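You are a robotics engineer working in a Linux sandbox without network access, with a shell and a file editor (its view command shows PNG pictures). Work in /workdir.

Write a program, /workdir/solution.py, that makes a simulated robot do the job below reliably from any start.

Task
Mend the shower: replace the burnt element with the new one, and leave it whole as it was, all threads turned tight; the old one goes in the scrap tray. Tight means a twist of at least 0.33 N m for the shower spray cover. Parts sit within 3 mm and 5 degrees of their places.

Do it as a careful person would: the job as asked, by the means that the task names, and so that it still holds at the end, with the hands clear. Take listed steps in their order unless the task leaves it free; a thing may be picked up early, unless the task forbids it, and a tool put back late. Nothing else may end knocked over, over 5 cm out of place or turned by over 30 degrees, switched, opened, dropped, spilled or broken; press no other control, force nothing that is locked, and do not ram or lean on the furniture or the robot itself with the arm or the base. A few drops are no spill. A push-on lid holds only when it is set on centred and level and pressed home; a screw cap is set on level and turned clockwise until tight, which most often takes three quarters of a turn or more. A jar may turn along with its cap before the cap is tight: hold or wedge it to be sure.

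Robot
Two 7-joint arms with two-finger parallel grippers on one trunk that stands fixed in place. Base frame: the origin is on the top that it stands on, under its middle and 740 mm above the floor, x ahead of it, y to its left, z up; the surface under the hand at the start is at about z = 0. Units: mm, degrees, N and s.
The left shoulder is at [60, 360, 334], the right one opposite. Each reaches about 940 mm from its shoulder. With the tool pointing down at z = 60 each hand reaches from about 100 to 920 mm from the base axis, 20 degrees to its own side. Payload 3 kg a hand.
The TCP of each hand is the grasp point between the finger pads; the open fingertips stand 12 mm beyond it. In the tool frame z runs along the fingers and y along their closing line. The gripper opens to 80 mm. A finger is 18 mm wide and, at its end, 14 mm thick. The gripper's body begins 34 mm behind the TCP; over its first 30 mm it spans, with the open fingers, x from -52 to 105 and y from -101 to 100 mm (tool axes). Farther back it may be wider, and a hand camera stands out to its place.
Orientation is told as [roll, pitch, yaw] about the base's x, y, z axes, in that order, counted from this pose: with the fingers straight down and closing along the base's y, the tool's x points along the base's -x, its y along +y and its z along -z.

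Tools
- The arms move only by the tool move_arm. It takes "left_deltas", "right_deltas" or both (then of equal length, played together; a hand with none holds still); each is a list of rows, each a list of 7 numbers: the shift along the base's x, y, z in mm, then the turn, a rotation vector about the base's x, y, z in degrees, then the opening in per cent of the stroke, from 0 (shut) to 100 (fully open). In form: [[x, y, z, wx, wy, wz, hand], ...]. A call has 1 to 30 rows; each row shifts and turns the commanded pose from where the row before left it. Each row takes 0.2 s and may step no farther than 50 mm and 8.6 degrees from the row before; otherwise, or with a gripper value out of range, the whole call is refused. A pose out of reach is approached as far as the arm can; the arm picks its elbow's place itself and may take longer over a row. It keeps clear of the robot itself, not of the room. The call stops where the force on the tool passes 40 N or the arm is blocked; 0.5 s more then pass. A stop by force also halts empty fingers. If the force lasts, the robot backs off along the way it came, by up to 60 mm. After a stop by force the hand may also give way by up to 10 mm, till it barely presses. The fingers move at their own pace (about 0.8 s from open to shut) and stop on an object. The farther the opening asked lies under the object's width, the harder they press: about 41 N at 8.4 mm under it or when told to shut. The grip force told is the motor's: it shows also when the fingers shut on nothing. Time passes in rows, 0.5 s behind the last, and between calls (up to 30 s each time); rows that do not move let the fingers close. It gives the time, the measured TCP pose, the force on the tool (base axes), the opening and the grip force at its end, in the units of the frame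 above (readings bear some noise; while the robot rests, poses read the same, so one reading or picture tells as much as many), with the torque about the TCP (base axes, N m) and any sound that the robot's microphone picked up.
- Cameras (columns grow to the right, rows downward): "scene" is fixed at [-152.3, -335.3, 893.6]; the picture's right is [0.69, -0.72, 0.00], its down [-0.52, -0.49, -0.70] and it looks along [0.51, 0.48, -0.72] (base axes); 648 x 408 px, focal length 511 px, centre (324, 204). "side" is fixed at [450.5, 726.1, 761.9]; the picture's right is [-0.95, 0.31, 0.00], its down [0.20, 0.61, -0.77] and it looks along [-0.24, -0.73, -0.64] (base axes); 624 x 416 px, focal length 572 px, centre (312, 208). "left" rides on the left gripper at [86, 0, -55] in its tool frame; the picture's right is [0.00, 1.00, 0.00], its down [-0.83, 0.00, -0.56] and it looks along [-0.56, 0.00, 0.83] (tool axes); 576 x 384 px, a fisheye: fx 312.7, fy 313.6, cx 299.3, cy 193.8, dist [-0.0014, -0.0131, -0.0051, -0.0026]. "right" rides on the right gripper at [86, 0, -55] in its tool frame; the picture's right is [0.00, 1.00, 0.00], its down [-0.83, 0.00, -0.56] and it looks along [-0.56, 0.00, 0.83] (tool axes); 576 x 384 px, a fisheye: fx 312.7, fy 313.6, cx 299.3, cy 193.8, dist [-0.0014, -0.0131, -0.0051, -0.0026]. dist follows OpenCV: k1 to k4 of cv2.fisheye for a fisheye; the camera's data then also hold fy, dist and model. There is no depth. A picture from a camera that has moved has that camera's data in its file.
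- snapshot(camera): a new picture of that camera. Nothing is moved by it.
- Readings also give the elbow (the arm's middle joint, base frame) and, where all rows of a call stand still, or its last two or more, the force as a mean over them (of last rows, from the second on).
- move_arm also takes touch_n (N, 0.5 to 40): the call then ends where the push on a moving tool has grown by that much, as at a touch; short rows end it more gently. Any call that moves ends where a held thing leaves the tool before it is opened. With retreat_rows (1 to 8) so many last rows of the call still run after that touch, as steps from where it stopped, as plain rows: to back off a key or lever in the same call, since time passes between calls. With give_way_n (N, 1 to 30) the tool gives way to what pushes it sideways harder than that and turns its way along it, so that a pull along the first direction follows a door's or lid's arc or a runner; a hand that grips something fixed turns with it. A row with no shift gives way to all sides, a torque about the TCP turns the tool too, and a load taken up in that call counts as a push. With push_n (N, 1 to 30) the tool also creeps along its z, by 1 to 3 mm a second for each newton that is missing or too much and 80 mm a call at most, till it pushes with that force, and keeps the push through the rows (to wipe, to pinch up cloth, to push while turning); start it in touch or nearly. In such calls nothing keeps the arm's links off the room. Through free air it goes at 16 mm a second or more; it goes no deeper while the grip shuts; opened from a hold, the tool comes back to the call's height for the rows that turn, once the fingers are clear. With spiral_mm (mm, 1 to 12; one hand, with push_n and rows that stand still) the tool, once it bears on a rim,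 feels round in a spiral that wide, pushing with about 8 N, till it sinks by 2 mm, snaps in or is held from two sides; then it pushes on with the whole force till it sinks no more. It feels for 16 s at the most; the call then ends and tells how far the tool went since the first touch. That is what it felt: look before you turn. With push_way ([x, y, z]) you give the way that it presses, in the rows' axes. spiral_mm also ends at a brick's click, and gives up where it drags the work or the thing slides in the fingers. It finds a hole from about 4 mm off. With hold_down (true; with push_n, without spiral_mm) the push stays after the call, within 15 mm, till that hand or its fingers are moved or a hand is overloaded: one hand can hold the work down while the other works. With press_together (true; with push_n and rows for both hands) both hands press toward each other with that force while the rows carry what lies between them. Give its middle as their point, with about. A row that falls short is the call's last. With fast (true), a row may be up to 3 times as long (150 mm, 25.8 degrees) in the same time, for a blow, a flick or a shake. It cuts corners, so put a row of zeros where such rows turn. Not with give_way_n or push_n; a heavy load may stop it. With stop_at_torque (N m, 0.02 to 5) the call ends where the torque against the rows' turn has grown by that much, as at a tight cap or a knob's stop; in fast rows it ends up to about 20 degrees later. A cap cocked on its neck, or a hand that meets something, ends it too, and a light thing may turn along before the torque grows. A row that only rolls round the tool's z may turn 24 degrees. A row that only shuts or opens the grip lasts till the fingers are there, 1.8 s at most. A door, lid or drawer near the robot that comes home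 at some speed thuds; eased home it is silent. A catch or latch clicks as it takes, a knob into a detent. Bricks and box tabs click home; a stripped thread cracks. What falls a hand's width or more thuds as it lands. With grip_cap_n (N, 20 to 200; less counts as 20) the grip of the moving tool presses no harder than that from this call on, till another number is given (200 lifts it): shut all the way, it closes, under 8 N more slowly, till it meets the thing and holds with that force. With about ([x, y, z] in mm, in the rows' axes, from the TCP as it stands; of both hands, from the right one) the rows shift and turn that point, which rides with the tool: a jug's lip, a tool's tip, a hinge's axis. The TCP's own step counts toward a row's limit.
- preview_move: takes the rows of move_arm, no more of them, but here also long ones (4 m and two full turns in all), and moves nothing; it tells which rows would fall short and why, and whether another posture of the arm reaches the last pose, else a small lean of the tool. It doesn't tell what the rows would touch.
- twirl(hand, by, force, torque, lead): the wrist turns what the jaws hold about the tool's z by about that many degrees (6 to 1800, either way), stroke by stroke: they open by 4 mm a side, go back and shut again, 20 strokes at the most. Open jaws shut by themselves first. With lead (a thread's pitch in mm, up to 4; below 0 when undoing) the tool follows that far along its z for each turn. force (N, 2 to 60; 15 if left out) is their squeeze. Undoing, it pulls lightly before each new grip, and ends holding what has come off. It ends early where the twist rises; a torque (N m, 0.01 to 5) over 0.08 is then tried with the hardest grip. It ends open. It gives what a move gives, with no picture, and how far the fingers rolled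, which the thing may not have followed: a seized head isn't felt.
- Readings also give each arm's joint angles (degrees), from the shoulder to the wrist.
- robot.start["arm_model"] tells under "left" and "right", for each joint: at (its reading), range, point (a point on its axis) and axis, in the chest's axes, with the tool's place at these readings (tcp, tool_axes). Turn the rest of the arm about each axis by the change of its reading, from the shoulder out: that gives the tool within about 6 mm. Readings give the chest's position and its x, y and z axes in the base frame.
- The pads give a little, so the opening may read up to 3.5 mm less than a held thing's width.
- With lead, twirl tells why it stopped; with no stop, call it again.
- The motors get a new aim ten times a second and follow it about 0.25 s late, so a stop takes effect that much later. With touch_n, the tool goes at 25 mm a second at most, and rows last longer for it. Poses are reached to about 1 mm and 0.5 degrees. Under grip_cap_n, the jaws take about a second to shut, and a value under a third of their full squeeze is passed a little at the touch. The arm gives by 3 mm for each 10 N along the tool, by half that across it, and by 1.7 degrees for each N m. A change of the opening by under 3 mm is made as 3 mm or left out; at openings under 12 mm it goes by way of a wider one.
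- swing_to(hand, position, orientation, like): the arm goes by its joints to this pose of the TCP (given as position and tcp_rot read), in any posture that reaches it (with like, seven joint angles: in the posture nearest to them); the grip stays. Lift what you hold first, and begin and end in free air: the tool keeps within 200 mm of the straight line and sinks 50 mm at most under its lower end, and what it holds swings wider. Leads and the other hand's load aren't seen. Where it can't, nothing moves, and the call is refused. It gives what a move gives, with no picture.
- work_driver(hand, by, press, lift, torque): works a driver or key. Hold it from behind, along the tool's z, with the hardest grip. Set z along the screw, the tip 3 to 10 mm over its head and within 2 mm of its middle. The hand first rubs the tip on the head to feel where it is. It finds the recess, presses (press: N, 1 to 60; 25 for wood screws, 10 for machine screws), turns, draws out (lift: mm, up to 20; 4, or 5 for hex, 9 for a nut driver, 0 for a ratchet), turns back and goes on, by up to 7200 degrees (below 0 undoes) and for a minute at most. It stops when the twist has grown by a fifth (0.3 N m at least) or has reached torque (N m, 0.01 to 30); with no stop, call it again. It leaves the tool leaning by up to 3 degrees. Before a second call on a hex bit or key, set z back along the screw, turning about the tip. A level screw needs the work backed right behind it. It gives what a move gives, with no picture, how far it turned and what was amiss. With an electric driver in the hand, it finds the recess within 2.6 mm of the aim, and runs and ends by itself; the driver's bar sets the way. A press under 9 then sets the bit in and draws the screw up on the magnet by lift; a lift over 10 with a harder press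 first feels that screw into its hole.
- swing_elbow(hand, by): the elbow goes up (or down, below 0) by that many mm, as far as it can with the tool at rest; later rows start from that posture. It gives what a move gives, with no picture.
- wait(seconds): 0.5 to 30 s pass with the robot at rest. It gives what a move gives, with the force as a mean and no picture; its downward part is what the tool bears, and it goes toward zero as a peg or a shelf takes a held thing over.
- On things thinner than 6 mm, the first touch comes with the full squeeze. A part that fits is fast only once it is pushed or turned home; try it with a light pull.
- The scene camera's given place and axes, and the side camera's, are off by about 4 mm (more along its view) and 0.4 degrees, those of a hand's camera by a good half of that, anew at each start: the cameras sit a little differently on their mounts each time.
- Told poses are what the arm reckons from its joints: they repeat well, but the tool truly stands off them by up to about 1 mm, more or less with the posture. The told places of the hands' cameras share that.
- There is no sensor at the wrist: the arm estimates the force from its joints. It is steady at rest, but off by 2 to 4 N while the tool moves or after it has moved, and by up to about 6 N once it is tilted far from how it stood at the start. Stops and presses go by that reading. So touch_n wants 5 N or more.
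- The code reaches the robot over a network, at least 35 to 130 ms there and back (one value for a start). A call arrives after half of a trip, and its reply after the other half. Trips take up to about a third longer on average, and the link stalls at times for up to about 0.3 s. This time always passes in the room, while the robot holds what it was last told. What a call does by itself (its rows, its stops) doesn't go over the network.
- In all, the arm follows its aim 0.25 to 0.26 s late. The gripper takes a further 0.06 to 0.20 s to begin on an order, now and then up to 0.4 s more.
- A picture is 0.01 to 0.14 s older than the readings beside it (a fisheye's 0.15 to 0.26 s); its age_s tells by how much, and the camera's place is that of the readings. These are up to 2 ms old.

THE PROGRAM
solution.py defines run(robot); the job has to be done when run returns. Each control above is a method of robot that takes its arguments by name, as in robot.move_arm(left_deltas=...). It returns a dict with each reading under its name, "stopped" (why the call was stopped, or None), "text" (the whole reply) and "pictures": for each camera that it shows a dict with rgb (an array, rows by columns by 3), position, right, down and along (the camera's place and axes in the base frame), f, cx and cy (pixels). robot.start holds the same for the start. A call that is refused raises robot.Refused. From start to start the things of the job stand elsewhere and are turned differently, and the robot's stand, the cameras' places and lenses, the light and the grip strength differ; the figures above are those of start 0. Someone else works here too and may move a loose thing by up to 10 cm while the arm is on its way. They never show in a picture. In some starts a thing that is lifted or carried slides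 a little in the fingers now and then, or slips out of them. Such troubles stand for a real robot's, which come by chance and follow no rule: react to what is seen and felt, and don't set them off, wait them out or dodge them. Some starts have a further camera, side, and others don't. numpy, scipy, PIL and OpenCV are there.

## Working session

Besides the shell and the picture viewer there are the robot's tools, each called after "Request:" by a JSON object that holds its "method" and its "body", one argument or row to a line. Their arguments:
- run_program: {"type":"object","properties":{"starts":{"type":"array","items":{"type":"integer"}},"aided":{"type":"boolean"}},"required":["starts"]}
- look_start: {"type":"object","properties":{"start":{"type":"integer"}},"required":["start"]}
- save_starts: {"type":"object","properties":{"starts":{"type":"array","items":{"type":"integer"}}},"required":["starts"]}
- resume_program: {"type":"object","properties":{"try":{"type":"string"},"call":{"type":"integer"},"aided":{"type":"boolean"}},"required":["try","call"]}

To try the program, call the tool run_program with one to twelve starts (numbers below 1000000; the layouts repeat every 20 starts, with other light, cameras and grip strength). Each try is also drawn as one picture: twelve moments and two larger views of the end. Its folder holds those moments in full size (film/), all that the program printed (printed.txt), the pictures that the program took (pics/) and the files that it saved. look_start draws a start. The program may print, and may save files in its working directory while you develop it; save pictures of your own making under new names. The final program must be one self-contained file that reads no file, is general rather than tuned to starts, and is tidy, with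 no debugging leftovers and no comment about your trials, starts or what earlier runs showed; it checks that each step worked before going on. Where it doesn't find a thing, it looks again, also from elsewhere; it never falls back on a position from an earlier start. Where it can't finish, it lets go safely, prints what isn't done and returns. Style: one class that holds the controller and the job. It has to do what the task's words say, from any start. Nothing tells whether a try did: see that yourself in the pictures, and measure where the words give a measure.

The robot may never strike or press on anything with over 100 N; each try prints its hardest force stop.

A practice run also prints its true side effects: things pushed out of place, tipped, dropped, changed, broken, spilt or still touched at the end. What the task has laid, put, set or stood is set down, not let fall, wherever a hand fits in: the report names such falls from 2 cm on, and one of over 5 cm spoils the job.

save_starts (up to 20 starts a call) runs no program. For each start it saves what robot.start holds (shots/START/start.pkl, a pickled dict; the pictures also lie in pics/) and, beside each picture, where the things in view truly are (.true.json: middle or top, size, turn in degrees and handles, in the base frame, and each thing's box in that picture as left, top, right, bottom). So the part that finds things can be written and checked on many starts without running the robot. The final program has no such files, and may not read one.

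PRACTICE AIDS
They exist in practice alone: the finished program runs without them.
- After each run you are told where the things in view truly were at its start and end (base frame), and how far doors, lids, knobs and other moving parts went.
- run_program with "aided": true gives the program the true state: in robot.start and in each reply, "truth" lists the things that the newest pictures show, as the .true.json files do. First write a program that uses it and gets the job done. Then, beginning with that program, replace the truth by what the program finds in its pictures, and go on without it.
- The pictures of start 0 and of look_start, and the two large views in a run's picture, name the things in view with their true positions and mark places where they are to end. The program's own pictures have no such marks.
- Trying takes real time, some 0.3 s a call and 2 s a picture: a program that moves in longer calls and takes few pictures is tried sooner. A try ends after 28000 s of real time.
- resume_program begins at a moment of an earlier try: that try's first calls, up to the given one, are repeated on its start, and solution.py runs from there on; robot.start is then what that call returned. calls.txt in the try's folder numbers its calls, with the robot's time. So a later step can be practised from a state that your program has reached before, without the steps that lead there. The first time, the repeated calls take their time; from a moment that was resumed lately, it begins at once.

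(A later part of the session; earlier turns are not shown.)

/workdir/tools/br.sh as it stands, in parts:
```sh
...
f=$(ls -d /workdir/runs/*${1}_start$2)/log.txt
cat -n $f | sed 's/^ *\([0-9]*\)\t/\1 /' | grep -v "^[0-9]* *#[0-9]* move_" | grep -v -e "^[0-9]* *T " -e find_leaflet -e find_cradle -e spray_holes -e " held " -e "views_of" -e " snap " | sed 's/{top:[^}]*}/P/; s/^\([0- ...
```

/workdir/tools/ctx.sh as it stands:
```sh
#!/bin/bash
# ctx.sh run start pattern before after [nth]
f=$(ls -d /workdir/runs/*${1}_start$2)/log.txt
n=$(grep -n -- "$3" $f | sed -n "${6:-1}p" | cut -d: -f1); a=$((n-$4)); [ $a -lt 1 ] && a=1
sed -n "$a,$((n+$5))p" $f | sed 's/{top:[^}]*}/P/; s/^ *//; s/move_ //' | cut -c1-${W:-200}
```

```bash
cd /workdir; grep -h Setback runs/035_*/printed.txt runs/033_*/printed.txt | sort | uniq -c; sed -n 566,590p runs/038_start106/log.txt | sed 's/{top:[^}]*}/P/; s/^ *//; s/move_ //' | cut -c1-200; echo; sed -n 730,754p runs/038_start106/log.txt | sed 's/{top:[^}]*}/P/; s/^ *//; s/move_ //' | cut -c1-200
```

```text
      1 Setback: the burnt element slipped out of the left hand
      6 Setback: the chamber is no longer where it was seen
      1 Setback: the chamber slipped out of the left hand
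      7 Setback: the cover is no longer where it was seen
      1 Setback: the cover slipped out of the right hand
      8 Setback: the left hand can't get where it is needed
      1 Setback: the left hand was stopped on its way
      2 Setback: the new element is no longer where it was seen
      1 Setback: the new element slipped out of the left hand
      1 Setback: the new element slipped out of the right hand
      9 Setback: the right hand was stopped on its way
      3 Setback: the strainer is no longer where it was seen
#282 r n7 touch_n=9 t402 [441.3,-160.7,47.2] [0.0,0.0,-17.1] F[-0.2,0.8,2.2] w79.6 g0.1 J[53,20,-20,148,26,15,26] 
approach -> True
#283 r n1  t402 [440.4,-161.4,47.4] [0.0,0.0,-17.1] F[1.5,1.0,1.1] w79.6 g0.0 J[52,19,-20,148,26,15,26] 
#284 r n1  t403 [440.8,-160.6,46.6] [0.0,0.0,-17.1] F[-0.8,0.8,0.4] w79.6 g0.1 J[52,20,-20,148,26,15,26] 
#285 r n1  t404 [440.6,-160.6,46.6] [0.0,0.0,-17.1] F[-0.82,0.83,0.28] w79.6 g0.0 J[52,20,-20,148,26,15,26] 
#286 snap right
find_standing(<view>, P, [440.6 -160.7 47.0], least=0.12)
outline ([439.6 -160.4], 0.75)
find_standing -> [439.6 -160.4]
grip(right, 43.50, 20)
#287 r n3 grip_cap_n=20 t407 [440.6,-160.5,46.4] [0.0,0.0,-17.1] F[-0.82,0.84,0.35] w42.9 g19.4 J[52,20,-20,148,26,15,26] 
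grip -> True
#288 r n2  t408 [440.6,-160.5,46.4] [0.0,0.0,-17.1] F[-0.82,0.83,0.42] w80.0 g0.1 J[52,20,-20,148,26,15,26] 
#289 r n1  t409 [440.4,-160.5,52.8] [0.0,0.0,-17.1] F[0.8,0.9,0.0] w80.0 g0.1 J[53,18,-21,148,25,16,27] 
#290 r n12  t412 [441.0,-160.4,52.6] [0.0,0.3,73.0] F[0.4,1.6,1.9] w80.0 g0.0 J[34,17,-5,149,5,14,-49] 
approach(right, [440.6 -160.7 47.0])
#291 r n2 touch_n=9 t413 [440.9,-160.6,46.7] [0.1,0.4,72.8] F[0.8,0.4,2.3] w80.0 g0.0 J[34,18,-5,149,5,14,-49] 
approach -> True
#292 r n1  t414 [441.0,-160.5,46.9] [0.0,0.3,72.8] F[0.84,0.48,2.28] w80.0 g0.2 J[34,18,-5,149,5,14,-49] 
#293 snap right
find_standing(<view>, P, [440.6 -160.7 47.0], least=0.12)
outline ([445.2 -142.8], 0.64)
find_standing -> [445.2 -142.8]
!! RuntimeError: the chamber is no longer where it was seen
!! RuntimeError: the chamber is no longer where it was seen

#372 r n1  t506 [538.3,-300.6,41.8] [0.1,0.0,142.1] F[1.1,0.0,1.7] w80.0 g0.0 J[-9,24,13,139,-18,18,-122] 
approach(right, [537.9 -300.3 14.5])
#373 r n7 touch_n=9 t508 [537.6,-300.6,14.2] [0.1,0.0,142.1] F[-0.1,-0.2,2.0] w80.0 g0.1 J[-7,29,11,137,-20,15,-120] 
approach -> True
#374 r n1  t509 [537.5,-300.6,14.2] [0.1,0.0,142.1] F[-0.06,-0.27,2.01] w80.0 g0.0 J[-7,29,11,137,-20,15,-120] 
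#375 snap right
find_standing(<view>, P, [537.9 -300.3 14.5], least=0.12)
outline ([537.9 -300.4], 0.83)
find_standing -> [537.9 -300.4]
grip(right, 49, 20)
#376 r n3 grip_cap_n=20 t512 [537.5,-300.6,14.2] [0.2,0.0,141.8] F[0.36,-0.59,2.16] w47.7 g18.4 J[-7,29,11,137,-20,15,-120] 
grip -> True
#377 r n2  t513 [537.4,-300.6,14.1] [0.2,0.0,141.8] F[1.09,-0.39,2.49] w79.6 g0.1 J[-7,29,11,137,-20,15,-120] 
#378 r n1  t514 [537.5,-300.9,20.2] [0.1,0.0,141.7] F[0.9,0.5,-0.7] w79.6 g0.1 J[-8,28,11,138,-20,16,-120] 
#379 r n12  t517 [538.3,-300.7,20.0] [-0.3,0.1,51.6] F[0.3,1.6,1.7] w79.6 g0.0 J[14,27,-5,138,8,15,-50] 
approach(right, [537.9 -300.3 14.5])
#380 r n2 touch_n=9 t518 [538.3,-300.6,14.3] [-0.3,0.2,52.0] F[-0.3,1.3,3.1] w79.6 g0.1 J[13,28,-5,138,8,14,-50] 
approach -> True
#381 r n1  t518 [538.3,-300.7,14.4] [-0.3,0.2,52.0] F[-0.43,1.26,3.1] w79.6 g0.0 J[13,28,-5,138,8,14,-50] 
#382 snap right
find_standing(<view>, P, [537.9 -300.3 14.5], least=0.12)
outline ([534.6 -304.7], 0.54)
find_standing -> [534.6 -304.7]
!! RuntimeError: the strainer is no longer where it was seen
!! RuntimeError: the strainer is no longer where it was seen
```

```bash
cd /workdir; tools/ctx.sh 038 113 "slipped" 16 50 | grep -v "^!! .*slipped.*xx" | cut -c1-190
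```

```text
#136 r n2  t192 [499.9,-273.3,172.9] [-0.1,1.9,53.4] F[-0.9,0.2,-2.7] w69.8 g0.0 J[-3,-1,14,146,-2,36,-40] 
#137 r n14  t196 [274.3,101.1,172.9] [-0.2,0.0,109.7] F[-0.2,-0.5,-0.7] w69.8 g0.1 J[27,10,38,135,-10,37,-38] 
#138 r n1  t197 [274.8,101.3,158.0] [-0.2,0.0,109.7] F[-0.3,0.9,1.2] w69.8 g0.1 J[24,12,40,135,-14,36,-35] 
approach(right, [275.0 100.6 132.2])
#139 r n7 touch_n=9 t199 [274.7,100.9,131.7] [-0.1,0.0,109.7] F[-0.5,-0.9,0.5] w69.8 g0.1 J[26,16,37,135,-19,33,-31] 
approach -> True
lift_off(chamber)
hold_from_above(chamber)
grip(right, 43.50, 20)
#140 r n3 grip_cap_n=20 t201 [274.4,100.8,131.7] [-0.1,0.1,109.7] F[-1.69,-1.87,0.83] w43.0 g18.3 J[26,16,37,135,-18,33,-32] 
grip -> True
#141 r n11  t204 [275.0,100.9,195.6] [0.0,0.1,109.7] F[-2.1,1.9,-1.7] w42.5 g16.6 J[22,7,42,135,-7,41,-40] {'heard': 'pop'}
park(chamber)
set_down(right, <51>, 80)
#143 r n1  t205 [274.6,101.0,203.2] [0.0,0.1,109.7] F[-1.6,1.3,-1.1] w42.5 g16.3 J[22,6,43,134,-6,42,-40] 
#144 r n14  t209 [534.8,-263.0,267.6] [0.0,-0.2,56.7] F[-1.2,-0.2,1.5] w15.0 g0.1 J[-3,-6,15,136,2,50,-47] {'stopped': 'stopped in row 14 (right hand): the held thing left the tool; the comm
!! RuntimeError: the chamber slipped out of the right hand
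!! RuntimeError: the chamber slipped out of the right hand
!! RuntimeError: the chamber slipped out of the right hand
withdraw()
#145 l n2  t210 [430.4,589.2,395.2] [0.3,0.2,-9.9] F[0.32,-0.39,-0.46] w22.0 g0.0 J[-18,-22,-12,132,-5,70,-37] 
#146 r n2  t211 [534.7,-262.8,267.4] [0.0,-0.2,56.7] F[-1.25,-0.47,1.26] w22.2 g0.1 J[-3,-6,15,136,2,50,-47] 
#148 r n12  t214 [429.4,-590.5,394.5] [0.2,0.2,10.0] F[0.5,0.2,2.4] w22.2 g0.1 J[-24,-22,-7,132,-3,70,-40] 
take_off(chamber)
locate_part(chamber)
views_of(right, [534.8 -263.0 55.0], 150, slant=20)
#150 r n14  t219 [556.6,-237.8,138.2] [-0.3,2.0,49.7] F[-0.2,0.8,0.7] w22.2 g0.1 J[0,13,13,134,-8,35,-30] 
#151 r n1  t220 [556.1,-236.7,137.9] [-0.3,2.0,49.7] F[-0.14,0.9,0.57] w22.2 g0.2 J[0,13,14,134,-8,35,-30] 
#152 snap right
views_of -> (<view>)
find_standing(<view>, P, [534.8 -263.0])
outline ([522.8 -275.0], 0.00)
views_of(right, [534.8 -263.0 0.00], 240)
#154 r n2  t222 [556.1,-237.0,196.8] [-0.3,1.9,50.2] F[0.1,0.7,1.0] w22.2 g0.1 J[0,6,14,133,-4,43,-33] 
#155 r n11  t224 [593.0,-273.9,208.9] [0.5,21.8,-9.8] F[-1.7,-0.2,-0.5] w22.2 g0.1 J[-4,19,12,110,3,72,16] 
#156 r n2  t225 [593.1,-273.7,156.7] [0.5,21.9,-9.7] F[1.4,1.0,1.4] w22.2 g0.0 J[-3,24,11,112,3,66,16] 
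#157 r n1  t226 [593.0,-273.9,157.1] [0.5,21.8,-9.7] F[1.13,0.97,1.32] w22.2 g0.0 J[-3,23,11,112,3,66,16] 
#158 snap right
views_of -> (<view>)
loose_things((<view>), blue, 22, 38.50) -> ()
views_of(right, [534.8 -263.0 0.00], 330)
#160 r n3  t228 [593.0,-273.3,246.5] [-0.2,21.9,-10.0] F[0.9,2.2,0.6] w22.2 g0.0 J[-3,16,11,108,3,77,17] 
#161 r n1  t228 [593.1,-273.2,246.4] [-0.2,22.0,-10.0] F[0.93,2.24,0.72] w22.2 g0.1 J[-3,16,11,108,3,77,17] 
#162 snap right
views_of -> (<view>)
loose_things((<view>), blue, 22, 38.50) -> ()
views_of(right, [235.0 -69.4 0.00], 400)
#164 r n13  t232 [293.5,-79.7,316.4] [-0.2,21.9,-10.0] F[1.1,1.2,0.4] w22.2 g0.0 J[15,-25,25,143,26,78,36] 
#165 swing r n0 by=400 t233 [293.4,-79.9,316.7] [-0.2,21.9,-10.0] F[0.1,2.0,1.2] w22.2 g0.0 J[32,-23,9,143,21,76,42] {'right hand out of reach,approached as far as the arm can': 'row 1'}
#166 r n1  t234 [293.3,-79.8,316.9] [-0.2,21.9,-9.9] F[0.13,2.03,1.32] w22.2 g0.2 J[32,-23,10,143,21,76,42] 
#167 snap right
views_of -> (<view>)
loose_things((<view>), blue, 22, 38.50) -> ([363.0 -166.5 38.5])
views_of(right, [363.0 -166.5 55.0], 150, slant=20)
#169 r n7  t237 [395.0,-171.7,137.8] [0.0,2.2,-9.8] F[-3.0,0.8,1.0] w22.2 g0.1 J[22,-4,8,158,4,28,36] 
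#170 r n1  t237 [395.1,-171.9,137.9] [0.0,2.0,-9.9] F[-2.72,1.04,0.75] w22.2 g0.0 J[21,-4,8,158,4,28,36] 
#171 snap right
views_of -> (<view>)
find_standing(<view>, P, [363.0 -166.5 38.5])
outline ([368.5 -167.5], 0.44)
find_standing -> [368.5 -167.5]
locate_part -> [368.5 -167.5]
attempt -> True
attempt(<bound method _wrap.<locals>.g of <<run_path>.ShowerRepair object at 0x7f8bff8d96a0>>, 6)
scrap_old_element()
reach_round(burnt element)
over_shower(151.20, None)
```

View /workdir/runs/038_start113/film.png

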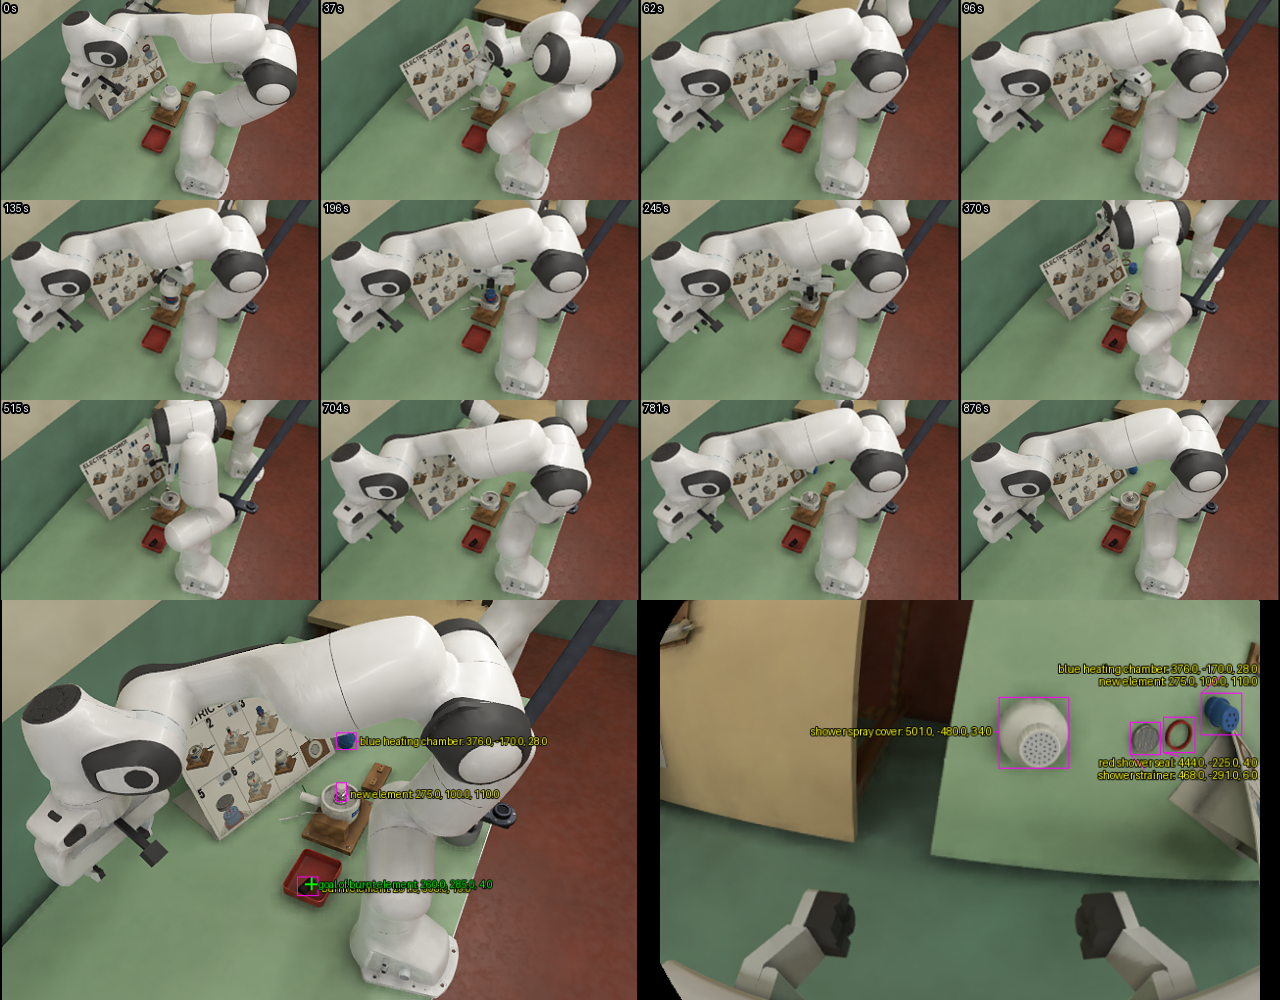

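```bash
cd /workdir; grep -n "find_standing(\|outline\|RuntimeError\|locate_part ->\|part_grips\|^ *grip(\|snap " runs/038_start113/log.txt | sed 's/ \+/ /g' | awk '/part_grips/{p=1} p' | grep -v "find_standing(" | cut -c1-150 | uniq -f1 | head -30; cat tools/show.py | head -20
```

```text
1205: part_grips(chamber, [375.2 -170.0 47.0]) -> (([375.2 -170.0 47.0], R(5;0,-0)), ([375.2 -170.0 47.0], R(95;0,-0)))
1212: #508 snap right
1214: outline ([361.1 -170.4], 0.30)
1216: !! RuntimeError: the chamber is no longer where it was seen
1234: #521 snap right
1237: outline ([368.5 -170.2], 0.48)
1239: locate_part -> [368.5 -170.2]
1240: part_grips(chamber, [368.5 -170.2 47.0]) -> (([368.5 -170.2 47.0], R(5;0,-0)), ([368.5 -170.2 47.0], R(95;0,-0)))
1251: #531 snap right
1253: outline ([360.4 -169.9], 0.29)
1255: !! RuntimeError: the chamber is no longer where it was seen
1272: #543 snap right
1275: outline ([368.5 -170.2], 0.45)
1277: locate_part -> [368.5 -170.2]
1278: part_grips(chamber, [368.5 -170.2 47.0]) -> (([368.5 -170.2 47.0], R(5;0,-0)), ([368.5 -170.2 47.0], R(95;0,-0)))
1288: #552 snap right
1290: outline ([360.0 -170.1], 0.28)
1292: !! RuntimeError: the chamber is no longer where it was seen
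1309: #564 snap right
1312: outline ([368.5 -170.5], 0.46)
1314: locate_part -> [368.5 -170.5]
1315: part_grips(chamber, [368.5 -170.5 47.0]) -> (([368.5 -170.5 47.0], R(5;0,-0)), ([368.5 -170.5 47.0], R(95;0,-0)))
1322: #570 snap right
1324: outline ([360.4 -170.0], 0.28)
1326: !! RuntimeError: the chamber is no longer where it was seen
1343: #582 snap right
1346: outline ([368.5 -170.5], 0.46)
1348: locate_part -> [368.5 -170.5]
1349: part_grips(chamber, [368.5 -170.5 47.0]) -> (([368.5 -170.5 47.0], R(5;0,-0)), ([368.5 -170.5 47.0], R(95;0,-0)))
1357: #589 snap right
# show.py run start cols scale n1 n2 ... [c]
exec(open('/workdir/tools/replay.py').read())
run, start, cols, sc = sys.argv[1], sys.argv[2], int(sys.argv[3]), float(sys.argv[4])
st = snaps(rundir(run, start)); cl = 'c' in sys.argv[5:]
ims, labs = [], []
for n in [int(a) for a in sys.argv[5:] if a != 'c']:
    v = view_of(st[n])
    for im in [bgr(v)] + ([classes(unhid(v))] if cl else []):
        ims.append(cv2.resize(im, None, fx=sc, fy=sc, interpolation=cv2.INTER_AREA if sc < 1 else cv2.INTER_CUBIC)); labs.append(f'{n} {st[n]["stack"][1:3]}')
cv2.imwrite('/workdir/v/show.png', montage(ims, cols, labs))
```

```bash
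cd /workdir; W=250 tools/ctx.sh 038 127 "in the way" 32 28
```

```text
#204 l n3  t307 [260.4,127.1,157.5] [-0.1,22.0,-89.8] F[-0.8,-1.0,0.0] w0.0 g31.0 J[32,-13,24,160,-9,51,-28] 
#205 l n1  t308 [260.1,126.7,157.4] [-0.1,22.2,-89.8] F[-0.71,-1.01,0.04] w0.0 g31.4 J[32,-13,24,160,-9,51,-28] 
#206 snap left
views_of -> (<view>)
find_board((<view>), red, (50, 60), 28) -> ([259.9 185.9], 0)
locate_tray -> <view>
views_of(left, [238.6 113.6 11.8], 170, slant=25, yaws=(88.02, -91.98))
#208 l n2  t309 [238.8,108.6,98.2] [0.2,9.0,-91.9] F[-1.2,-1.1,-0.7] w0.0 g31.2 J[33,-6,24,168,-7,25,-29] 
#209 l n1  t310 [238.9,108.9,98.0] [0.1,8.9,-91.9] F[-1.24,-0.97,-0.7] w0.0 g30.6 J[33,-6,24,168,-7,25,-29] 
#210 snap left
views_of -> (<view>)
find_lying((<view>, <view>), pale, [238.6 113.6 11.5], ({centre:[274.9 0.57],yaw:-1.50,half:[64.0 86.0],top:14,rounding:0.00,slope:None,wall:inf}, {centre:[244.1 -173.9],yaw:0,half:[25.0 50.0],top:14,rounding:0.00,slope:None,wall:inf}))
outline ([238.4 114.9 11.5 0.65 0.06], 0.40)
outline ([238.4 114.8 11.5 0.86 0.03], 0.40)
outline ([238.4 114.9 11.5 0.34 -0.00], 0.40)
outline ([241.1 114.6 21.8 -5.1 -38.9], 0.21)
outline ([237.2 115.9 23.4 9.8 54.6], 0.24)
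outline ([238.4 115.2 11.5 181.3 0.13], 0.29)
outline ([240.9 112.9 19.3 176.1 -26.0], 0.28)
outline ([240.8 112.8 18.7 177.9 23.3], 0.26)
outline ([240.9 113.0 19.3 175.9 -25.9], 0.28)
outline ([240.2 115.6 22.9 174.2 48.0], 0.19)
find_lying -> ([238.4 114.9 11.5], [1.00 0.01 -0.00], 0.96)
locate_element -> ([238.4 114.9 11.5], [1.00 0.01 -0.00])
pick_element(left, new element, [238.4 114.9 11.5], [1.00 0.01 -0.00], False)
element_grips (left, [238.4 114.9 11.5], [1.00 0.01 -0.00], False) n3 {pose:([240.7 116.2 25.4], R(-90;-5,-3)),opening:66.85,endways:True,depth:13.98,cost:33.13,room:5.77,strain:1.16}
#212 l n3  t327 [239.6,119.6,68.0] [2.6,-5.3,-90.3] F[-1.8,-0.3,-1.6] w66.6 g0.0 J[35,3,7,174,-33,-3,-15] 
#213 l n1  t328 [239.7,119.0,53.3] [2.8,-5.3,-90.3] F[-1.9,-0.2,-0.5] w66.6 g0.1 J[61,9,-21,171,-48,-8,-2] 
approach(left, [240.7 116.2 25.4])
#214 l n8 touch_n=9 t330 [240.7,118.0,41.4] [2.8,-5.3,-90.3] F[-1.1,0.5,-0.1] w66.6 g0.2 J[67,14,-26,170,-45,-11,-3] {'stopped': "stopped in row 5 (left hand): the force on the tool changed by as much as was asked; the commanded pose now lies on the 
#215 l n5 touch_n=9 t331 [240.7,117.9,41.0] [3.0,-5.3,-90.3] F[-1.3,0.2,-1.3] w66.6 g0.1 J[68,14,-27,170,-44,-12,-3] {'stopped': "stopped in row 3 (left hand): the force on the tool changed by as much as was asked; the commanded pose now lies on the 
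approach -> False
!! RuntimeError: something is in the way of the new element
!! RuntimeError: something is in the way of the new element
!! RuntimeError: something is in the way of the new element
!! RuntimeError: something is in the way of the new element
withdraw()
#216 l n2  t332 [240.7,118.0,40.9] [3.0,-5.3,-90.3] F[-1.12,0.09,-1.18] w79.5 g0.1 J[68,14,-27,170,-44,-12,-3] 
#217 l n3  t333 [238.4,121.2,68.2] [2.9,-5.5,-90.3] F[-1.1,0.1,0.2] w79.5 g0.1 J[42,4,-2,173,-44,-4,-7] 
#218 preview 'left hand would fall short: row 1, 2, 3, 4, 5, 6, 7, 8, 9, 10, 11, 12, 13, 14, 15, 16, 17, 18, 19, 20, 21, 22, 23 (row 1: joint 4 at its end (1 is at the shoulder); short by 18.0 mm and 0.0 degrees; a'
#219 preview 'left hand would fall short: row 1 (row 1: joint 4 at its end (1 is at the shoulder); short by 18.0 mm and 0.0 degrees; another posture of the arm reaches the last pose)'
#220 preview 'left hand would fall short: row 1, 2, 3, 4, 5, 6, 7, 8, 9, 10, 11, 12, 13, 14, 15, 16, 17, 18, 19, 20, 21, 22, 23 (row 1: joint 4 at its end (1 is at the shoulder); short by 18.0 mm and 0.0 degrees; a'
#221 preview 'left hand would fall short: row 1 (row 1: joint 4 at its end (1 is at the shoulder); short by 18.0 mm and 0.0 degrees; another posture of the arm reaches the last pose)'
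#222 preview 'left hand would fall short: row 1, 2, 3, 4, 5, 6, 7, 8, 9, 10, 11, 12, 13, 14, 15, 16, 17, 18, 19, 20, 21, 22, 23 (row 1: joint 4 at its end (1 is at the shoulder); short by 18.0 mm and 0.0 degrees; a'
#223 preview 'left hand would fall short: row 1 (row 1: joint 4 at its end (1 is at the shoulder); short by 18.0 mm and 0.0 degrees; another posture of the arm reaches the last pose)'
#224 l n1 touch_n=9 t336 [252.5,158.6,66.9] [2.8,-5.5,-90.3] F[-0.5,-0.4,-0.5] w79.5 g0.1 J[44,3,-15,175,-54,-5,-7] 
#225 preview 'left hand would fall short: row 1, 3, 4, 5, 6, 7, 8, 9, 10, 11, 12, 13, 14, 15, 16, 17, 18, 19, 20, 21 (row 1: joint 4 at its end (1 is at the shoulder); short by 25.0 mm and 0.0 degrees; another post'
#226 preview 'left hand would fall short: row 1, 3, 4, 5, 6, 7, 8, 9, 10, 11, 12, 13, 14, 15, 16, 17, 18, 19, 20 (row 1: joint 4 at its end (1 is at the shoulder); short by 25.0 mm and 0.0 degrees; another posture '
#227 preview 'left hand would fall short: row 1, 3, 4, 5, 6, 7, 8, 9, 10, 11, 12, 13, 14, 15, 16, 17, 18, 19, 20, 21 (row 1: joint 4 at its end (1 is at the shoulder); short by 25.0 mm and 0.0 degrees; another post'
#228 preview 'left hand would fall short: row 1, 3, 4, 5, 6, 7, 8, 9, 10, 11, 12, 13, 14, 15, 16, 17, 18, 19, 20 (row 1: joint 4 at its end (1 is at the shoulder); short by 25.0 mm and 0.0 degrees; another posture '
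#229 preview 'left hand would fall short: row 1, 3, 4, 5, 6, 7, 8, 9, 10, 11, 12, 13, 14, 15, 16, 17, 18, 19, 20, 21 (row 1: joint 4 at its end (1 is at the shoulder); short by 25.0 mm and 0.0 degrees; another post'
#230 preview 'left hand would fall short: row 1, 3, 4, 5, 6, 7, 8, 9, 10, 11, 12, 13, 14, 15, 16, 17, 18, 19, 20 (row 1: joint 4 at its end (1 is at the shoulder); short by 25.0 mm and 0.0 degrees; another posture '
!! RuntimeError: the left hand can't get where it is needed
withdraw()
#231 l n2  t337 [252.4,158.5,66.9] [2.9,-5.5,-90.3] F[-0.44,-0.5,-0.41] w79.5 g0.0 J[44,3,-15,175,-53,-5,-7] 
#232 l n3  t338 [252.4,158.5,66.9] [2.9,-5.5,-90.3] F[-0.6,-0.5,-0.4] w79.5 g0.1 J[44,3,-15,175,-53,-5,-7] {'left hand out of reach,approached as far as the arm can': 'row 1 (row 1: joint 4 at its end (1 is at the shoulder); short by 9.0 mm and 0.0 d
#233 preview 'left hand would fall short: row 1, 3, 4, 5, 6, 7, 8, 9, 10, 11, 12, 13, 14, 15, 16, 17, 18, 19, 20, 21 (row 1: joint 4 at its end (1 is at the shoulder); short by 23.0 mm and 0.0 degrees; another post'
#234 preview 'left hand would fall short: row 1, 3, 4, 5, 6, 7, 8, 9, 10, 11, 12, 13, 14, 15, 16, 17, 18, 19, 20 (row 1: joint 4 at its end (1 is at the shoulder); short by 23.0 mm and 0.0 degrees; another posture '
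#235 preview 'left hand would fall short: row 1, 3, 4, 5, 6, 7, 8, 9, 10, 11, 12, 13, 14, 15, 16, 17, 18, 19, 20, 21 (row 1: joint 4 at its end (1 is at the shoulder); short by 23.0 mm and 0.0 degrees; another post'
#236 preview 'left hand would fall short: row 1, 3, 4, 5, 6, 7, 8, 9, 10, 11, 12, 13, 14, 15, 16, 17, 18, 19, 20 (row 1: joint 4 at its end (1 is at the shoulder); short by 23.0 mm and 0.0 degrees; another posture '
#237 preview 'left hand would fall short: row 1, 3, 4, 5, 6, 7, 8, 9, 10, 11, 12, 13, 14, 15, 16, 17, 18, 19, 20, 21 (row 1: joint 4 at its end (1 is at the shoulder); short by 23.0 mm and 0.0 degrees; another post'
```

```bash
cd /workdir; grep -n "locate_element ->\|element_grips\|RuntimeError\|^ *grip(\|grip ->\|pick_anyhow\|approach ->\|pins_in_place ->\|set_down(" runs/038_start132/log.txt | sed 's/ \+/ /g' | awk '/locate_element/{p=1} p' | uniq -f1 | cut -c1-230 | head -40; W=200 tools/ctx.sh 038 132 "no longer" 14 4
```

```text
423: locate_element -> ([58.7 -149.5 11.5], [-0.56 0.83 -0.00])
425: element_grips (left, [58.7 -149.5 11.5], [-0.56 0.83 -0.00], True) n0 
427: pick_anyhow(new element, ([58.7 -149.5 11.5], [-0.56 0.83 -0.00]), left)
428: element_grips (left, [58.7 -149.5 11.5], [-0.56 0.83 -0.00], False) n12 {pose:([60.2 -151.9 16.0], R(119;1,-1)),opening:43.71,endways:False,depth:4.50,cost:-0.50,room:11.37,strain:0.26}
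429: element_grips (right, [58.7 -149.5 11.5], [-0.56 0.83 -0.00], False) n2 {pose:([61.9 -144.5 18.6], R(31;-17,33)),opening:67.28,endways:True,depth:9.00,cost:20.11,room:7.03,strain:0.80}
471: locate_element -> ([58.6 -149.6 11.5], [-0.55 0.83 0.00])
473: element_grips (left, [58.6 -149.6 11.5], [-0.55 0.83 0.00], False) n12 {pose:([60.0 -151.8 16.1], R(119;1,0)),opening:43.48,endways:False,depth:4.62,cost:-0.48,room:11.73,strain:0.27}
490: approach -> True
491: grip(left, 44, 30, 6)
493: grip -> False
494: !! RuntimeError: the new element is no longer where it was seen
606: locate_element -> ([27.0 -81.9 11.8], [-0.52 0.86 0.02])
608: element_grips (left, [27.0 -81.9 11.8], [-0.52 0.86 0.02], True) n0 
610: pick_anyhow(new element, ([27.0 -81.9 11.8], [-0.52 0.86 0.02]), left)
611: element_grips (left, [27.0 -81.9 11.8], [-0.52 0.86 0.02], False) n10 {pose:([31.9 -90.5 20.2], R(136;18,9)),opening:46.94,endways:False,depth:9.00,cost:9.30,room:10.01,strain:0}
612: element_grips (right, [27.0 -81.9 11.8], [-0.52 0.86 0.02], False) n4 {pose:([26.6 -77.7 21.8], R(-30;35,31)),opening:42.81,endways:False,depth:14.19,cost:55.39,room:6.60,strain:1.28}
660: locate_element -> ([27.2 -81.9 11.6], [-0.53 0.85 0.01])
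662: element_grips (left, [27.2 -81.9 11.6], [-0.53 0.85 0.01], False) n10 {pose:([33.0 -92.3 20.2], R(132;16,5)),opening:45.36,endways:False,depth:9.00,cost:9.26,room:9.51,strain:0.03}
714: locate_element -> ([27.0 -83.5 11.5], [-0.54 0.84 -0.00])
716: element_grips (right, [27.0 -83.5 11.5], [-0.54 0.84 -0.00], False) n3 {pose:([17.9 -89.5 20.5], R(-130;39,-34)),opening:58.20,endways:True,depth:14.50,cost:50.12,room:5.99,strain:1.17}
721: !! RuntimeError: there is no grip for the new element where it lies
782: locate_element -> ([27.0 -82.3 11.5], [-0.53 0.85 0.00])
784: element_grips (left, [27.0 -82.3 11.5], [-0.53 0.85 0.00], True) n0 
786: pick_anyhow(new element, ([27.0 -82.3 11.5], [-0.53 0.85 0.00]), left)
787: element_grips (left, [27.0 -82.3 11.5], [-0.53 0.85 0.00], False) n10 {pose:([31.9 -91.2 20.0], R(133;17,7)),opening:45.63,endways:False,depth:9.00,cost:9.12,room:9.42,strain:0.02}
788: element_grips (right, [27.0 -82.3 11.5], [-0.53 0.85 0.00], False) n3 {pose:([18.0 -88.4 20.5], R(-131;39,-34)),opening:58.24,endways:True,depth:14.50,cost:57.27,room:4.84,strain:1.16}
836: locate_element -> ([27.2 -82.4 11.6], [-0.52 0.85 0.00])
838: element_grips (left, [27.2 -82.4 11.6], [-0.52 0.85 0.00], False) n10 {pose:([32.0 -91.0 20.1], R(134;17,7)),opening:45.50,endways:False,depth:9.00,cost:9.16,room:9.62,strain:0.02}
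891: locate_element -> ([27.3 -83.0 11.8], [-0.52 0.85 0.01])
893: element_grips (right, [27.3 -83.0 11.8], [-0.52 0.85 0.01], False) n3 {pose:([18.3 -89.1 20.8], R(-131;39,-34)),opening:58.24,endways:True,depth:14.50,cost:54.76,room:5.33,strain:1.16}
898: !! RuntimeError: there is no grip for the new element where it lies
961: locate_element -> ([26.9 -82.3 11.5], [-0.53 0.85 0.00])
963: element_grips (left, [26.9 -82.3 11.5], [-0.53 0.85 0.00], True) n0 
965: pick_anyhow(new element, ([26.9 -82.3 11.5], [-0.53 0.85 0.00]), left)
966: element_grips (left, [26.9 -82.3 11.5], [-0.53 0.85 0.00], False) n10 {pose:([32.3 -91.7 20.1], R(135;17,7)),opening:46.36,endways:False,depth:9.00,cost:9.23,room:10.00,strain:0.00}
967: element_grips (right, [26.9 -82.3 11.5], [-0.53 0.85 0.00], False) n3 {pose:([18.0 -88.4 20.5], R(-130;39,-34)),opening:58.31,endways:True,depth:14.50,cost:57.99,room:4.79,strain:1.16}
1015: locate_element -> ([26.9 -82.0 11.5], [-0.53 0.85 0.00])
1017: element_grips (left, [26.9 -82.0 11.5], [-0.53 0.85 0.00], False) n10 {pose:([31.3 -89.8 20.0], R(133;18,8)),opening:45.35,endways:False,depth:8.98,cost:9.26,room:8.96,strain:0.03}
1071: locate_element -> ([27.5 -82.9 11.5], [-0.52 0.85 0.00])
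1073: element_grips (right, [27.5 -82.9 11.5], [-0.52 0.85 0.00], False) n3 {pose:([18.5 -89.0 20.5], R(-131;39,-34)),opening:58.25,endways:True,depth:14.50,cost:55.37,room:5.30,strain:1.17}
#229 preview 'left hand would fall short: row 8 (row 8: the arm would meet the other arm; short by 31.0 mm and 0.0 degrees; no clear posture reaches the last pose from here; it does with the tool turn
#230 preview 'left hand would fall short: row 4, 8 (row 4: the arm would meet the other arm; short by 7.0 mm and 3.0 degrees; no clear posture reaches the last pose from here; it does with the tool tu
#231 preview 'left hand would fall short: row 4, 8 (row 4: the arm would meet the other arm; short by 9.0 mm and 5.0 degrees; no clear posture reaches the last pose from here; it does with the tool tu
#233 swing l n0 by=400 t367 [48.5,-163.0,115.8] [-0.3,-2.8,-126.9] F[0.1,0.6,-0.4] w0.0 g35.4 J[48,22,41,133,-25,30,-19] {'left hand out of reach,approached as far as the arm can': 'row 1'}
#234 l n14  t370 [55.9,-153.0,71.3] [0.4,3.0,-20.1] F[0.7,0.0,-0.8] w67.8 g0.1 J[60,25,28,133,-20,28,83] 
#235 swing l n0 by=400 t371 [55.8,-152.9,71.3] [0.4,3.0,-20.3] F[0.2,0.1,-0.8] w67.8 g0.1 J[60,25,28,133,-20,28,83] {'left hand out of reach,approached as far as the arm can': 'row 1'}
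#236 l n6  t373 [58.9,-149.3,64.2] [4.0,1.7,25.9] F[0.3,-0.2,1.0] w67.8 g0.1 J[75,24,14,133,-5,27,118] 
#237 l n1  t374 [58.8,-149.1,45.7] [4.1,1.7,25.7] F[0.8,-0.9,0.4] w67.8 g0.0 J[79,26,10,132,-3,25,116] 
approach(left, [57.3 -147.4 17.4])
#238 l n8 touch_n=9 t376 [57.3,-147.3,17.8] [4.1,1.7,25.7] F[1.5,-0.9,-1.1] w67.8 g0.1 J[92,30,-1,131,10,22,107] 
approach -> True
grip(left, 44, 30, 6)
#239 l n3 grip_cap_n=30 t379 [57.3,-147.2,17.7] [4.1,1.6,25.7] F[1.5,-0.83,-1.04] w0.0 g0.0 J[92,30,-1,131,10,22,107] 
grip -> False
!! RuntimeError: the new element is no longer where it was seen
!! RuntimeError: the new element is no longer where it was seen
!! RuntimeError: the new element is no longer where it was seen
!! RuntimeError: the new element is no longer where it was seen
withdraw()
```

```bash
cd /workdir; for s in 117 125 116; do echo == $s; grep -n "locate_element ->\|element_grips\|RuntimeError\|grip ->\|^ *#.*grip_cap_n=30\|approach -> F\|pins_in_place ->\|set_down(" runs/038_start$s/log.txt | sed 's/ \+/ /g' | awk '/locate_element/{p=1} /pass_el/{exit} p' | uniq -f1 | grep -v "n0 $" | sed 's/element_grips (\([a-z]*\), [^)]*, \(True\|False\))/EG \1 \2/' | cut -c1-190 | head -64; done
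```

```text
== 117
495: locate_element -> ([358.0 -154.0 18.3], [-0.93 0.01 0.37])
500: EG left False n12 {pose:([364.2 -149.1 26.5], R(-164;-27,16)),opening:34.96,endways:False,depth:11.18,cost:14.82,room:7.72,strain:0}
501: EG right False n12 {pose:([365.1 -149.1 26.4], R(14;-26,18)),opening:34.31,endways:False,depth:11.32,cost:14.86,room:7.84,strain:0}
545: locate_element -> ([358.3 -153.4 17.8], [-0.94 0.00 0.34])
547: EG right False n12 {pose:([364.2 -148.5 26.4], R(15;-27,18)),opening:35.00,endways:False,depth:11.31,cost:14.74,room:7.71,strain:0}
556: #270 move_ r n3 grip_cap_n=30 t429 [368.5,-146.9,30.3] [-22.0,22.9,10.2] F[4.7,0.26,4.88] w0.0 g32.6 J[42,24,-3,138,-10,49,32] 
557: grip -> False
558: !! RuntimeError: the new element is no longer where it was seen
631: locate_element -> ([348.2 -159.8 22.9], [-0.67 0.04 0.74])
636: EG left False n6 {pose:([342.0 -155.1 42.3], R(9;-24,18)),opening:32.53,endways:False,depth:10.34,cost:18.02,room:6.00,strain:0.26}
637: EG right False n6 {pose:([341.9 -155.2 42.3], R(9;-24,18)),opening:32.47,endways:False,depth:10.30,cost:17.68,room:5.99,strain:0}
681: locate_element -> ([347.6 -160.6 21.6], [-0.77 0.18 0.61])
683: EG right False n6 {pose:([340.7 -152.8 39.7], R(1;-28,20)),opening:37.43,endways:False,depth:11.66,cost:17.89,room:6.00,strain:0}
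693: approach -> False
695: #324 move_ r n3 grip_cap_n=30 t543 [343.3,-150.3,45.5] [-28.8,19.7,-4.7] F[0.15,-0.96,3.99] w0.0 g32.8 J[26,21,13,140,-16,54,52] 
696: grip -> False
697: !! RuntimeError: the new element is no longer where it was seen
769: locate_element -> ([353.3 -162.6 23.3], [-0.56 -0.24 0.79])
774: EG left False n12 {pose:([361.2 -154.9 31.2], R(29;-38,38)),opening:31.85,endways:False,depth:13.58,cost:19.24,room:6.00,strain:0.47}
775: EG right False n12 {pose:([362.6 -154.5 30.9], R(29;-34,37)),opening:31.89,endways:False,depth:14.50,cost:17.80,room:5.99,strain:0}
819: locate_element -> ([355.9 -161.9 18.1], [-0.90 -0.23 0.36])
821: EG right False n12 {pose:([364.5 -154.7 26.5], R(-162;-28,16)),opening:31.00,endways:False,depth:12.53,cost:19.26,room:6.00,strain:0.39}
831: #375 move_ r n3 grip_cap_n=30 t650 [367.4,-151.0,31.4] [22.6,-23.5,-166.1] F[-2.24,3.09,0.92] w0.0 g23.9 J[18,25,18,138,-25,52,-140] {'stopped': 'stopped in row 2 (right hand): the held
832: grip -> False
833: !! RuntimeError: the new element is no longer where it was seen
905: locate_element -> ([348.1 -165.6 22.7], [-0.67 -0.17 0.72])
910: EG left False n4 {pose:([356.0 -157.7 31.7], R(23;-39,42)),opening:31.05,endways:False,depth:14.48,cost:34.08,room:4.12,strain:0.35}
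911: EG right False n5 {pose:([355.7 -156.9 31.4], R(29;-41,38)),opening:32.26,endways:False,depth:14.49,cost:33.49,room:4.39,strain:0}
977: locate_element -> ([347.9 -165.9 22.6], [-0.68 -0.19 0.71])
979: EG right False n5 {pose:([358.4 -157.8 29.6], R(23;-35,39)),opening:31.01,endways:False,depth:14.50,cost:34.45,room:3.39,strain:0}
993: #438 move_ r n3 grip_cap_n=30 t770 [358.7,-157.3,30.0] [-21.9,48.7,13.3] F[6.08,8.83,16.34] w16.2 g25.9 J[16,36,19,123,-15,77,25] 
994: grip -> False
995: !! RuntimeError: the new element is no longer where it was seen
1066: locate_element -> ([348.7 -166.6 22.3], [-0.70 -0.15 0.70])
1071: EG left False n2 {pose:([358.0 -158.1 29.9], R(22;-38,37)),opening:31.08,endways:False,depth:14.47,cost:43.25,room:3.50,strain:0.36}
1072: EG right False n2 {pose:([354.1 -159.0 33.6], R(21;-39,42)),opening:31.15,endways:False,depth:14.48,cost:45.23,room:3.11,strain:0}
1116: locate_element -> ([348.3 -166.1 21.4], [-0.69 -0.16 0.71])
1118: EG right False n2 {pose:([360.2 -157.8 24.7], R(26;-37,37)),opening:31.96,endways:False,depth:13.02,cost:42.71,room:3.08,strain:0}
1126: approach -> False
1127: !! RuntimeError: something is in the way of the new element
1198: locate_element -> ([348.8 -166.3 21.2], [-0.70 -0.16 0.69])
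1203: EG left False n1 {pose:([352.5 -157.6 32.5], R(57;-39,19)),opening:43.18,endways:False,depth:14.49,cost:51.28,room:4.13,strain:0.99}
1204: EG right False n1 {pose:([356.3 -157.6 29.6], R(55;-35,22)),opening:52.57,endways:False,depth:14.50,cost:46.06,room:4.07,strain:0}
1248: locate_element -> ([348.4 -166.0 21.0], [-0.69 -0.15 0.71])
1299: locate_element -> ([348.9 -166.4 22.7], [-0.69 -0.14 0.71])
1301: EG left False n2 {pose:([349.9 -159.0 38.0], R(24;-43,42)),opening:31.58,endways:False,depth:14.50,cost:41.91,room:3.29,strain:0.37}
1317: #560 move_ l n3 grip_cap_n=30 t1064 [347.5,-160.6,37.2] [-32.5,53.7,6.9] F[5.87,7.21,8.03] w21.1 g27.0 J[35,44,14,110,70,55,12] 
1318: grip -> True
1324: set_down(left, <3024>, 41.10)
1389: locate_element -> ([455.7 -18.9 11.6], [1.00 0.02 -0.01])
1391: EG right True n8 {pose:([466.3 -18.6 16.1], R(-179;-0,0)),opening:42.00,endways:False,depth:4.50,cost:0.52,room:12.01,strain:0.10}
1407: pins_in_place -> True
1409: #605 move_ r n3 grip_cap_n=30 t1135 [466.4,-18.4,16.4] [0.0,-0.5,-178.9] F[-0.22,-0.76,-0.38] w21.6 g25.2 J[25,33,12,128,-18,21,-128] 
1410: grip -> True
1425: pins_in_place -> True
1435: grip -> True
== 125
433: locate_element -> ([281.0 13.4 11.5], [-1.00 0.01 0.00])
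438: EG left False n6 {pose:([278.0 15.1 23.4], R(-90;-8,-0)),opening:65.92,endways:True,depth:12.00,cost:23.00,room:6.00,strain:0}
439: EG right False n5 {pose:([278.0 15.1 23.4], R(-90;-8,-0)),opening:66.17,endways:True,depth:11.98,cost:28.97,room:6.01,strain:1.23}
486: locate_element -> ([281.1 14.8 11.5], [-1.00 -0.01 -0.00])
488: EG left False n4 {pose:([278.1 16.2 24.8], R(-90;-6,-0)),opening:66.11,endways:True,depth:13.42,cost:36.27,room:3.83,strain:0}
496: approach -> False
497: !! RuntimeError: something is in the way of the new element
567: locate_element -> ([281.4 12.4 11.5], [-1.00 -0.00 0.00])
572: EG left False n7 {pose:([278.4 14.0 23.4], R(-89;-8,-0)),opening:66.21,endways:True,depth:12.07,cost:29.84,room:5.67,strain:0}
573: EG right False n7 {pose:([278.4 14.0 23.5], R(-89;-8,-0)),opening:65.81,endways:True,depth:12.09,cost:36.07,room:5.67,strain:1.24}
620: locate_element -> ([281.2 13.6 11.5], [-1.00 -0.01 -0.00])
622: EG left False n5 {pose:([278.1 15.3 22.3], R(-89;-9,-0)),opening:65.61,endways:True,depth:10.98,cost:34.98,room:4.28,strain:0}
630: approach -> False
631: !! RuntimeError: something is in the way of the new element
702: locate_element -> ([281.4 12.8 11.5], [-1.00 -0.00 -0.00])
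707: EG left False n6 {pose:([278.3 14.4 23.1], R(-89;-8,-0)),opening:66.08,endways:True,depth:11.75,cost:36.44,room:5.23,strain:0}
708: EG right False n6 {pose:([280.1 17.8 23.4], R(92;-23,8)),opening:68.00,endways:True,depth:13.02,cost:42.35,room:3.11,strain:0}
755: locate_element -> ([280.9 13.6 11.5], [-1.00 -0.00 0.00])
757: EG left False n3 {pose:([277.9 15.3 22.3], R(-89;-9,-0)),opening:66.04,endways:True,depth:10.94,cost:40.06,room:4.25,strain:0}
767: #343 move_ l n3 grip_cap_n=30 t630 [277.5,15.3,22.0] [0.1,-9.1,-89.3] F[1.72,1.23,0.55] w46.2 g27.4 J[41,23,12,156,-10,-5,-28] 
768: grip -> True
774: set_down(left, <3024>, 66.20)
834: locate_element -> ([418.6 -262.6 11.5], [-0.99 0.16 0.00])
836: EG right True n8 {pose:([408.2 -260.9 16.0], R(-9;0,0)),opening:42.00,endways:False,depth:4.50,cost:0.49,room:12.00,strain:0.07}
849: pins_in_place -> True
851: #380 move_ r n3 grip_cap_n=30 t690 [408.2,-261.2,16.1] [0.0,0.0,-9.4] F[-0.13,-1.24,1.08] w21.6 g24.5 J[14,19,0,159,-8,1,31] 
852: grip -> True
870: pins_in_place -> True
877: grip -> True
== 116
420: locate_element -> ([307.0 -136.9 11.5], [0.18 -0.98 -0.00])
422: EG left True n2 {pose:([309.1 -148.4 15.8], R(100;15,3)),opening:33.00,endways:False,depth:4.50,cost:7.75,room:9.92,strain:0.99}
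438: pins_in_place -> False
439: !! RuntimeError: the new element is no longer where it was seen
504: locate_element -> ([322.4 -200.6 11.7], [0.21 -0.98 -0.01])
506: EG left True n8 {pose:([324.7 -210.9 16.1], R(102;1,0)),opening:42.00,endways:False,depth:4.50,cost:4.16,room:12.01,strain:0.96}
523: pins_in_place -> True
525: #256 move_ l n3 grip_cap_n=30 t384 [325.2,-210.9,16.2] [-0.2,-0.4,102.1] F[0.14,0.94,2.29] w21.4 g30.0 J[50,44,15,106,-19,33,-180] 
526: grip -> True
544: pins_in_place -> True
554: grip -> True
```

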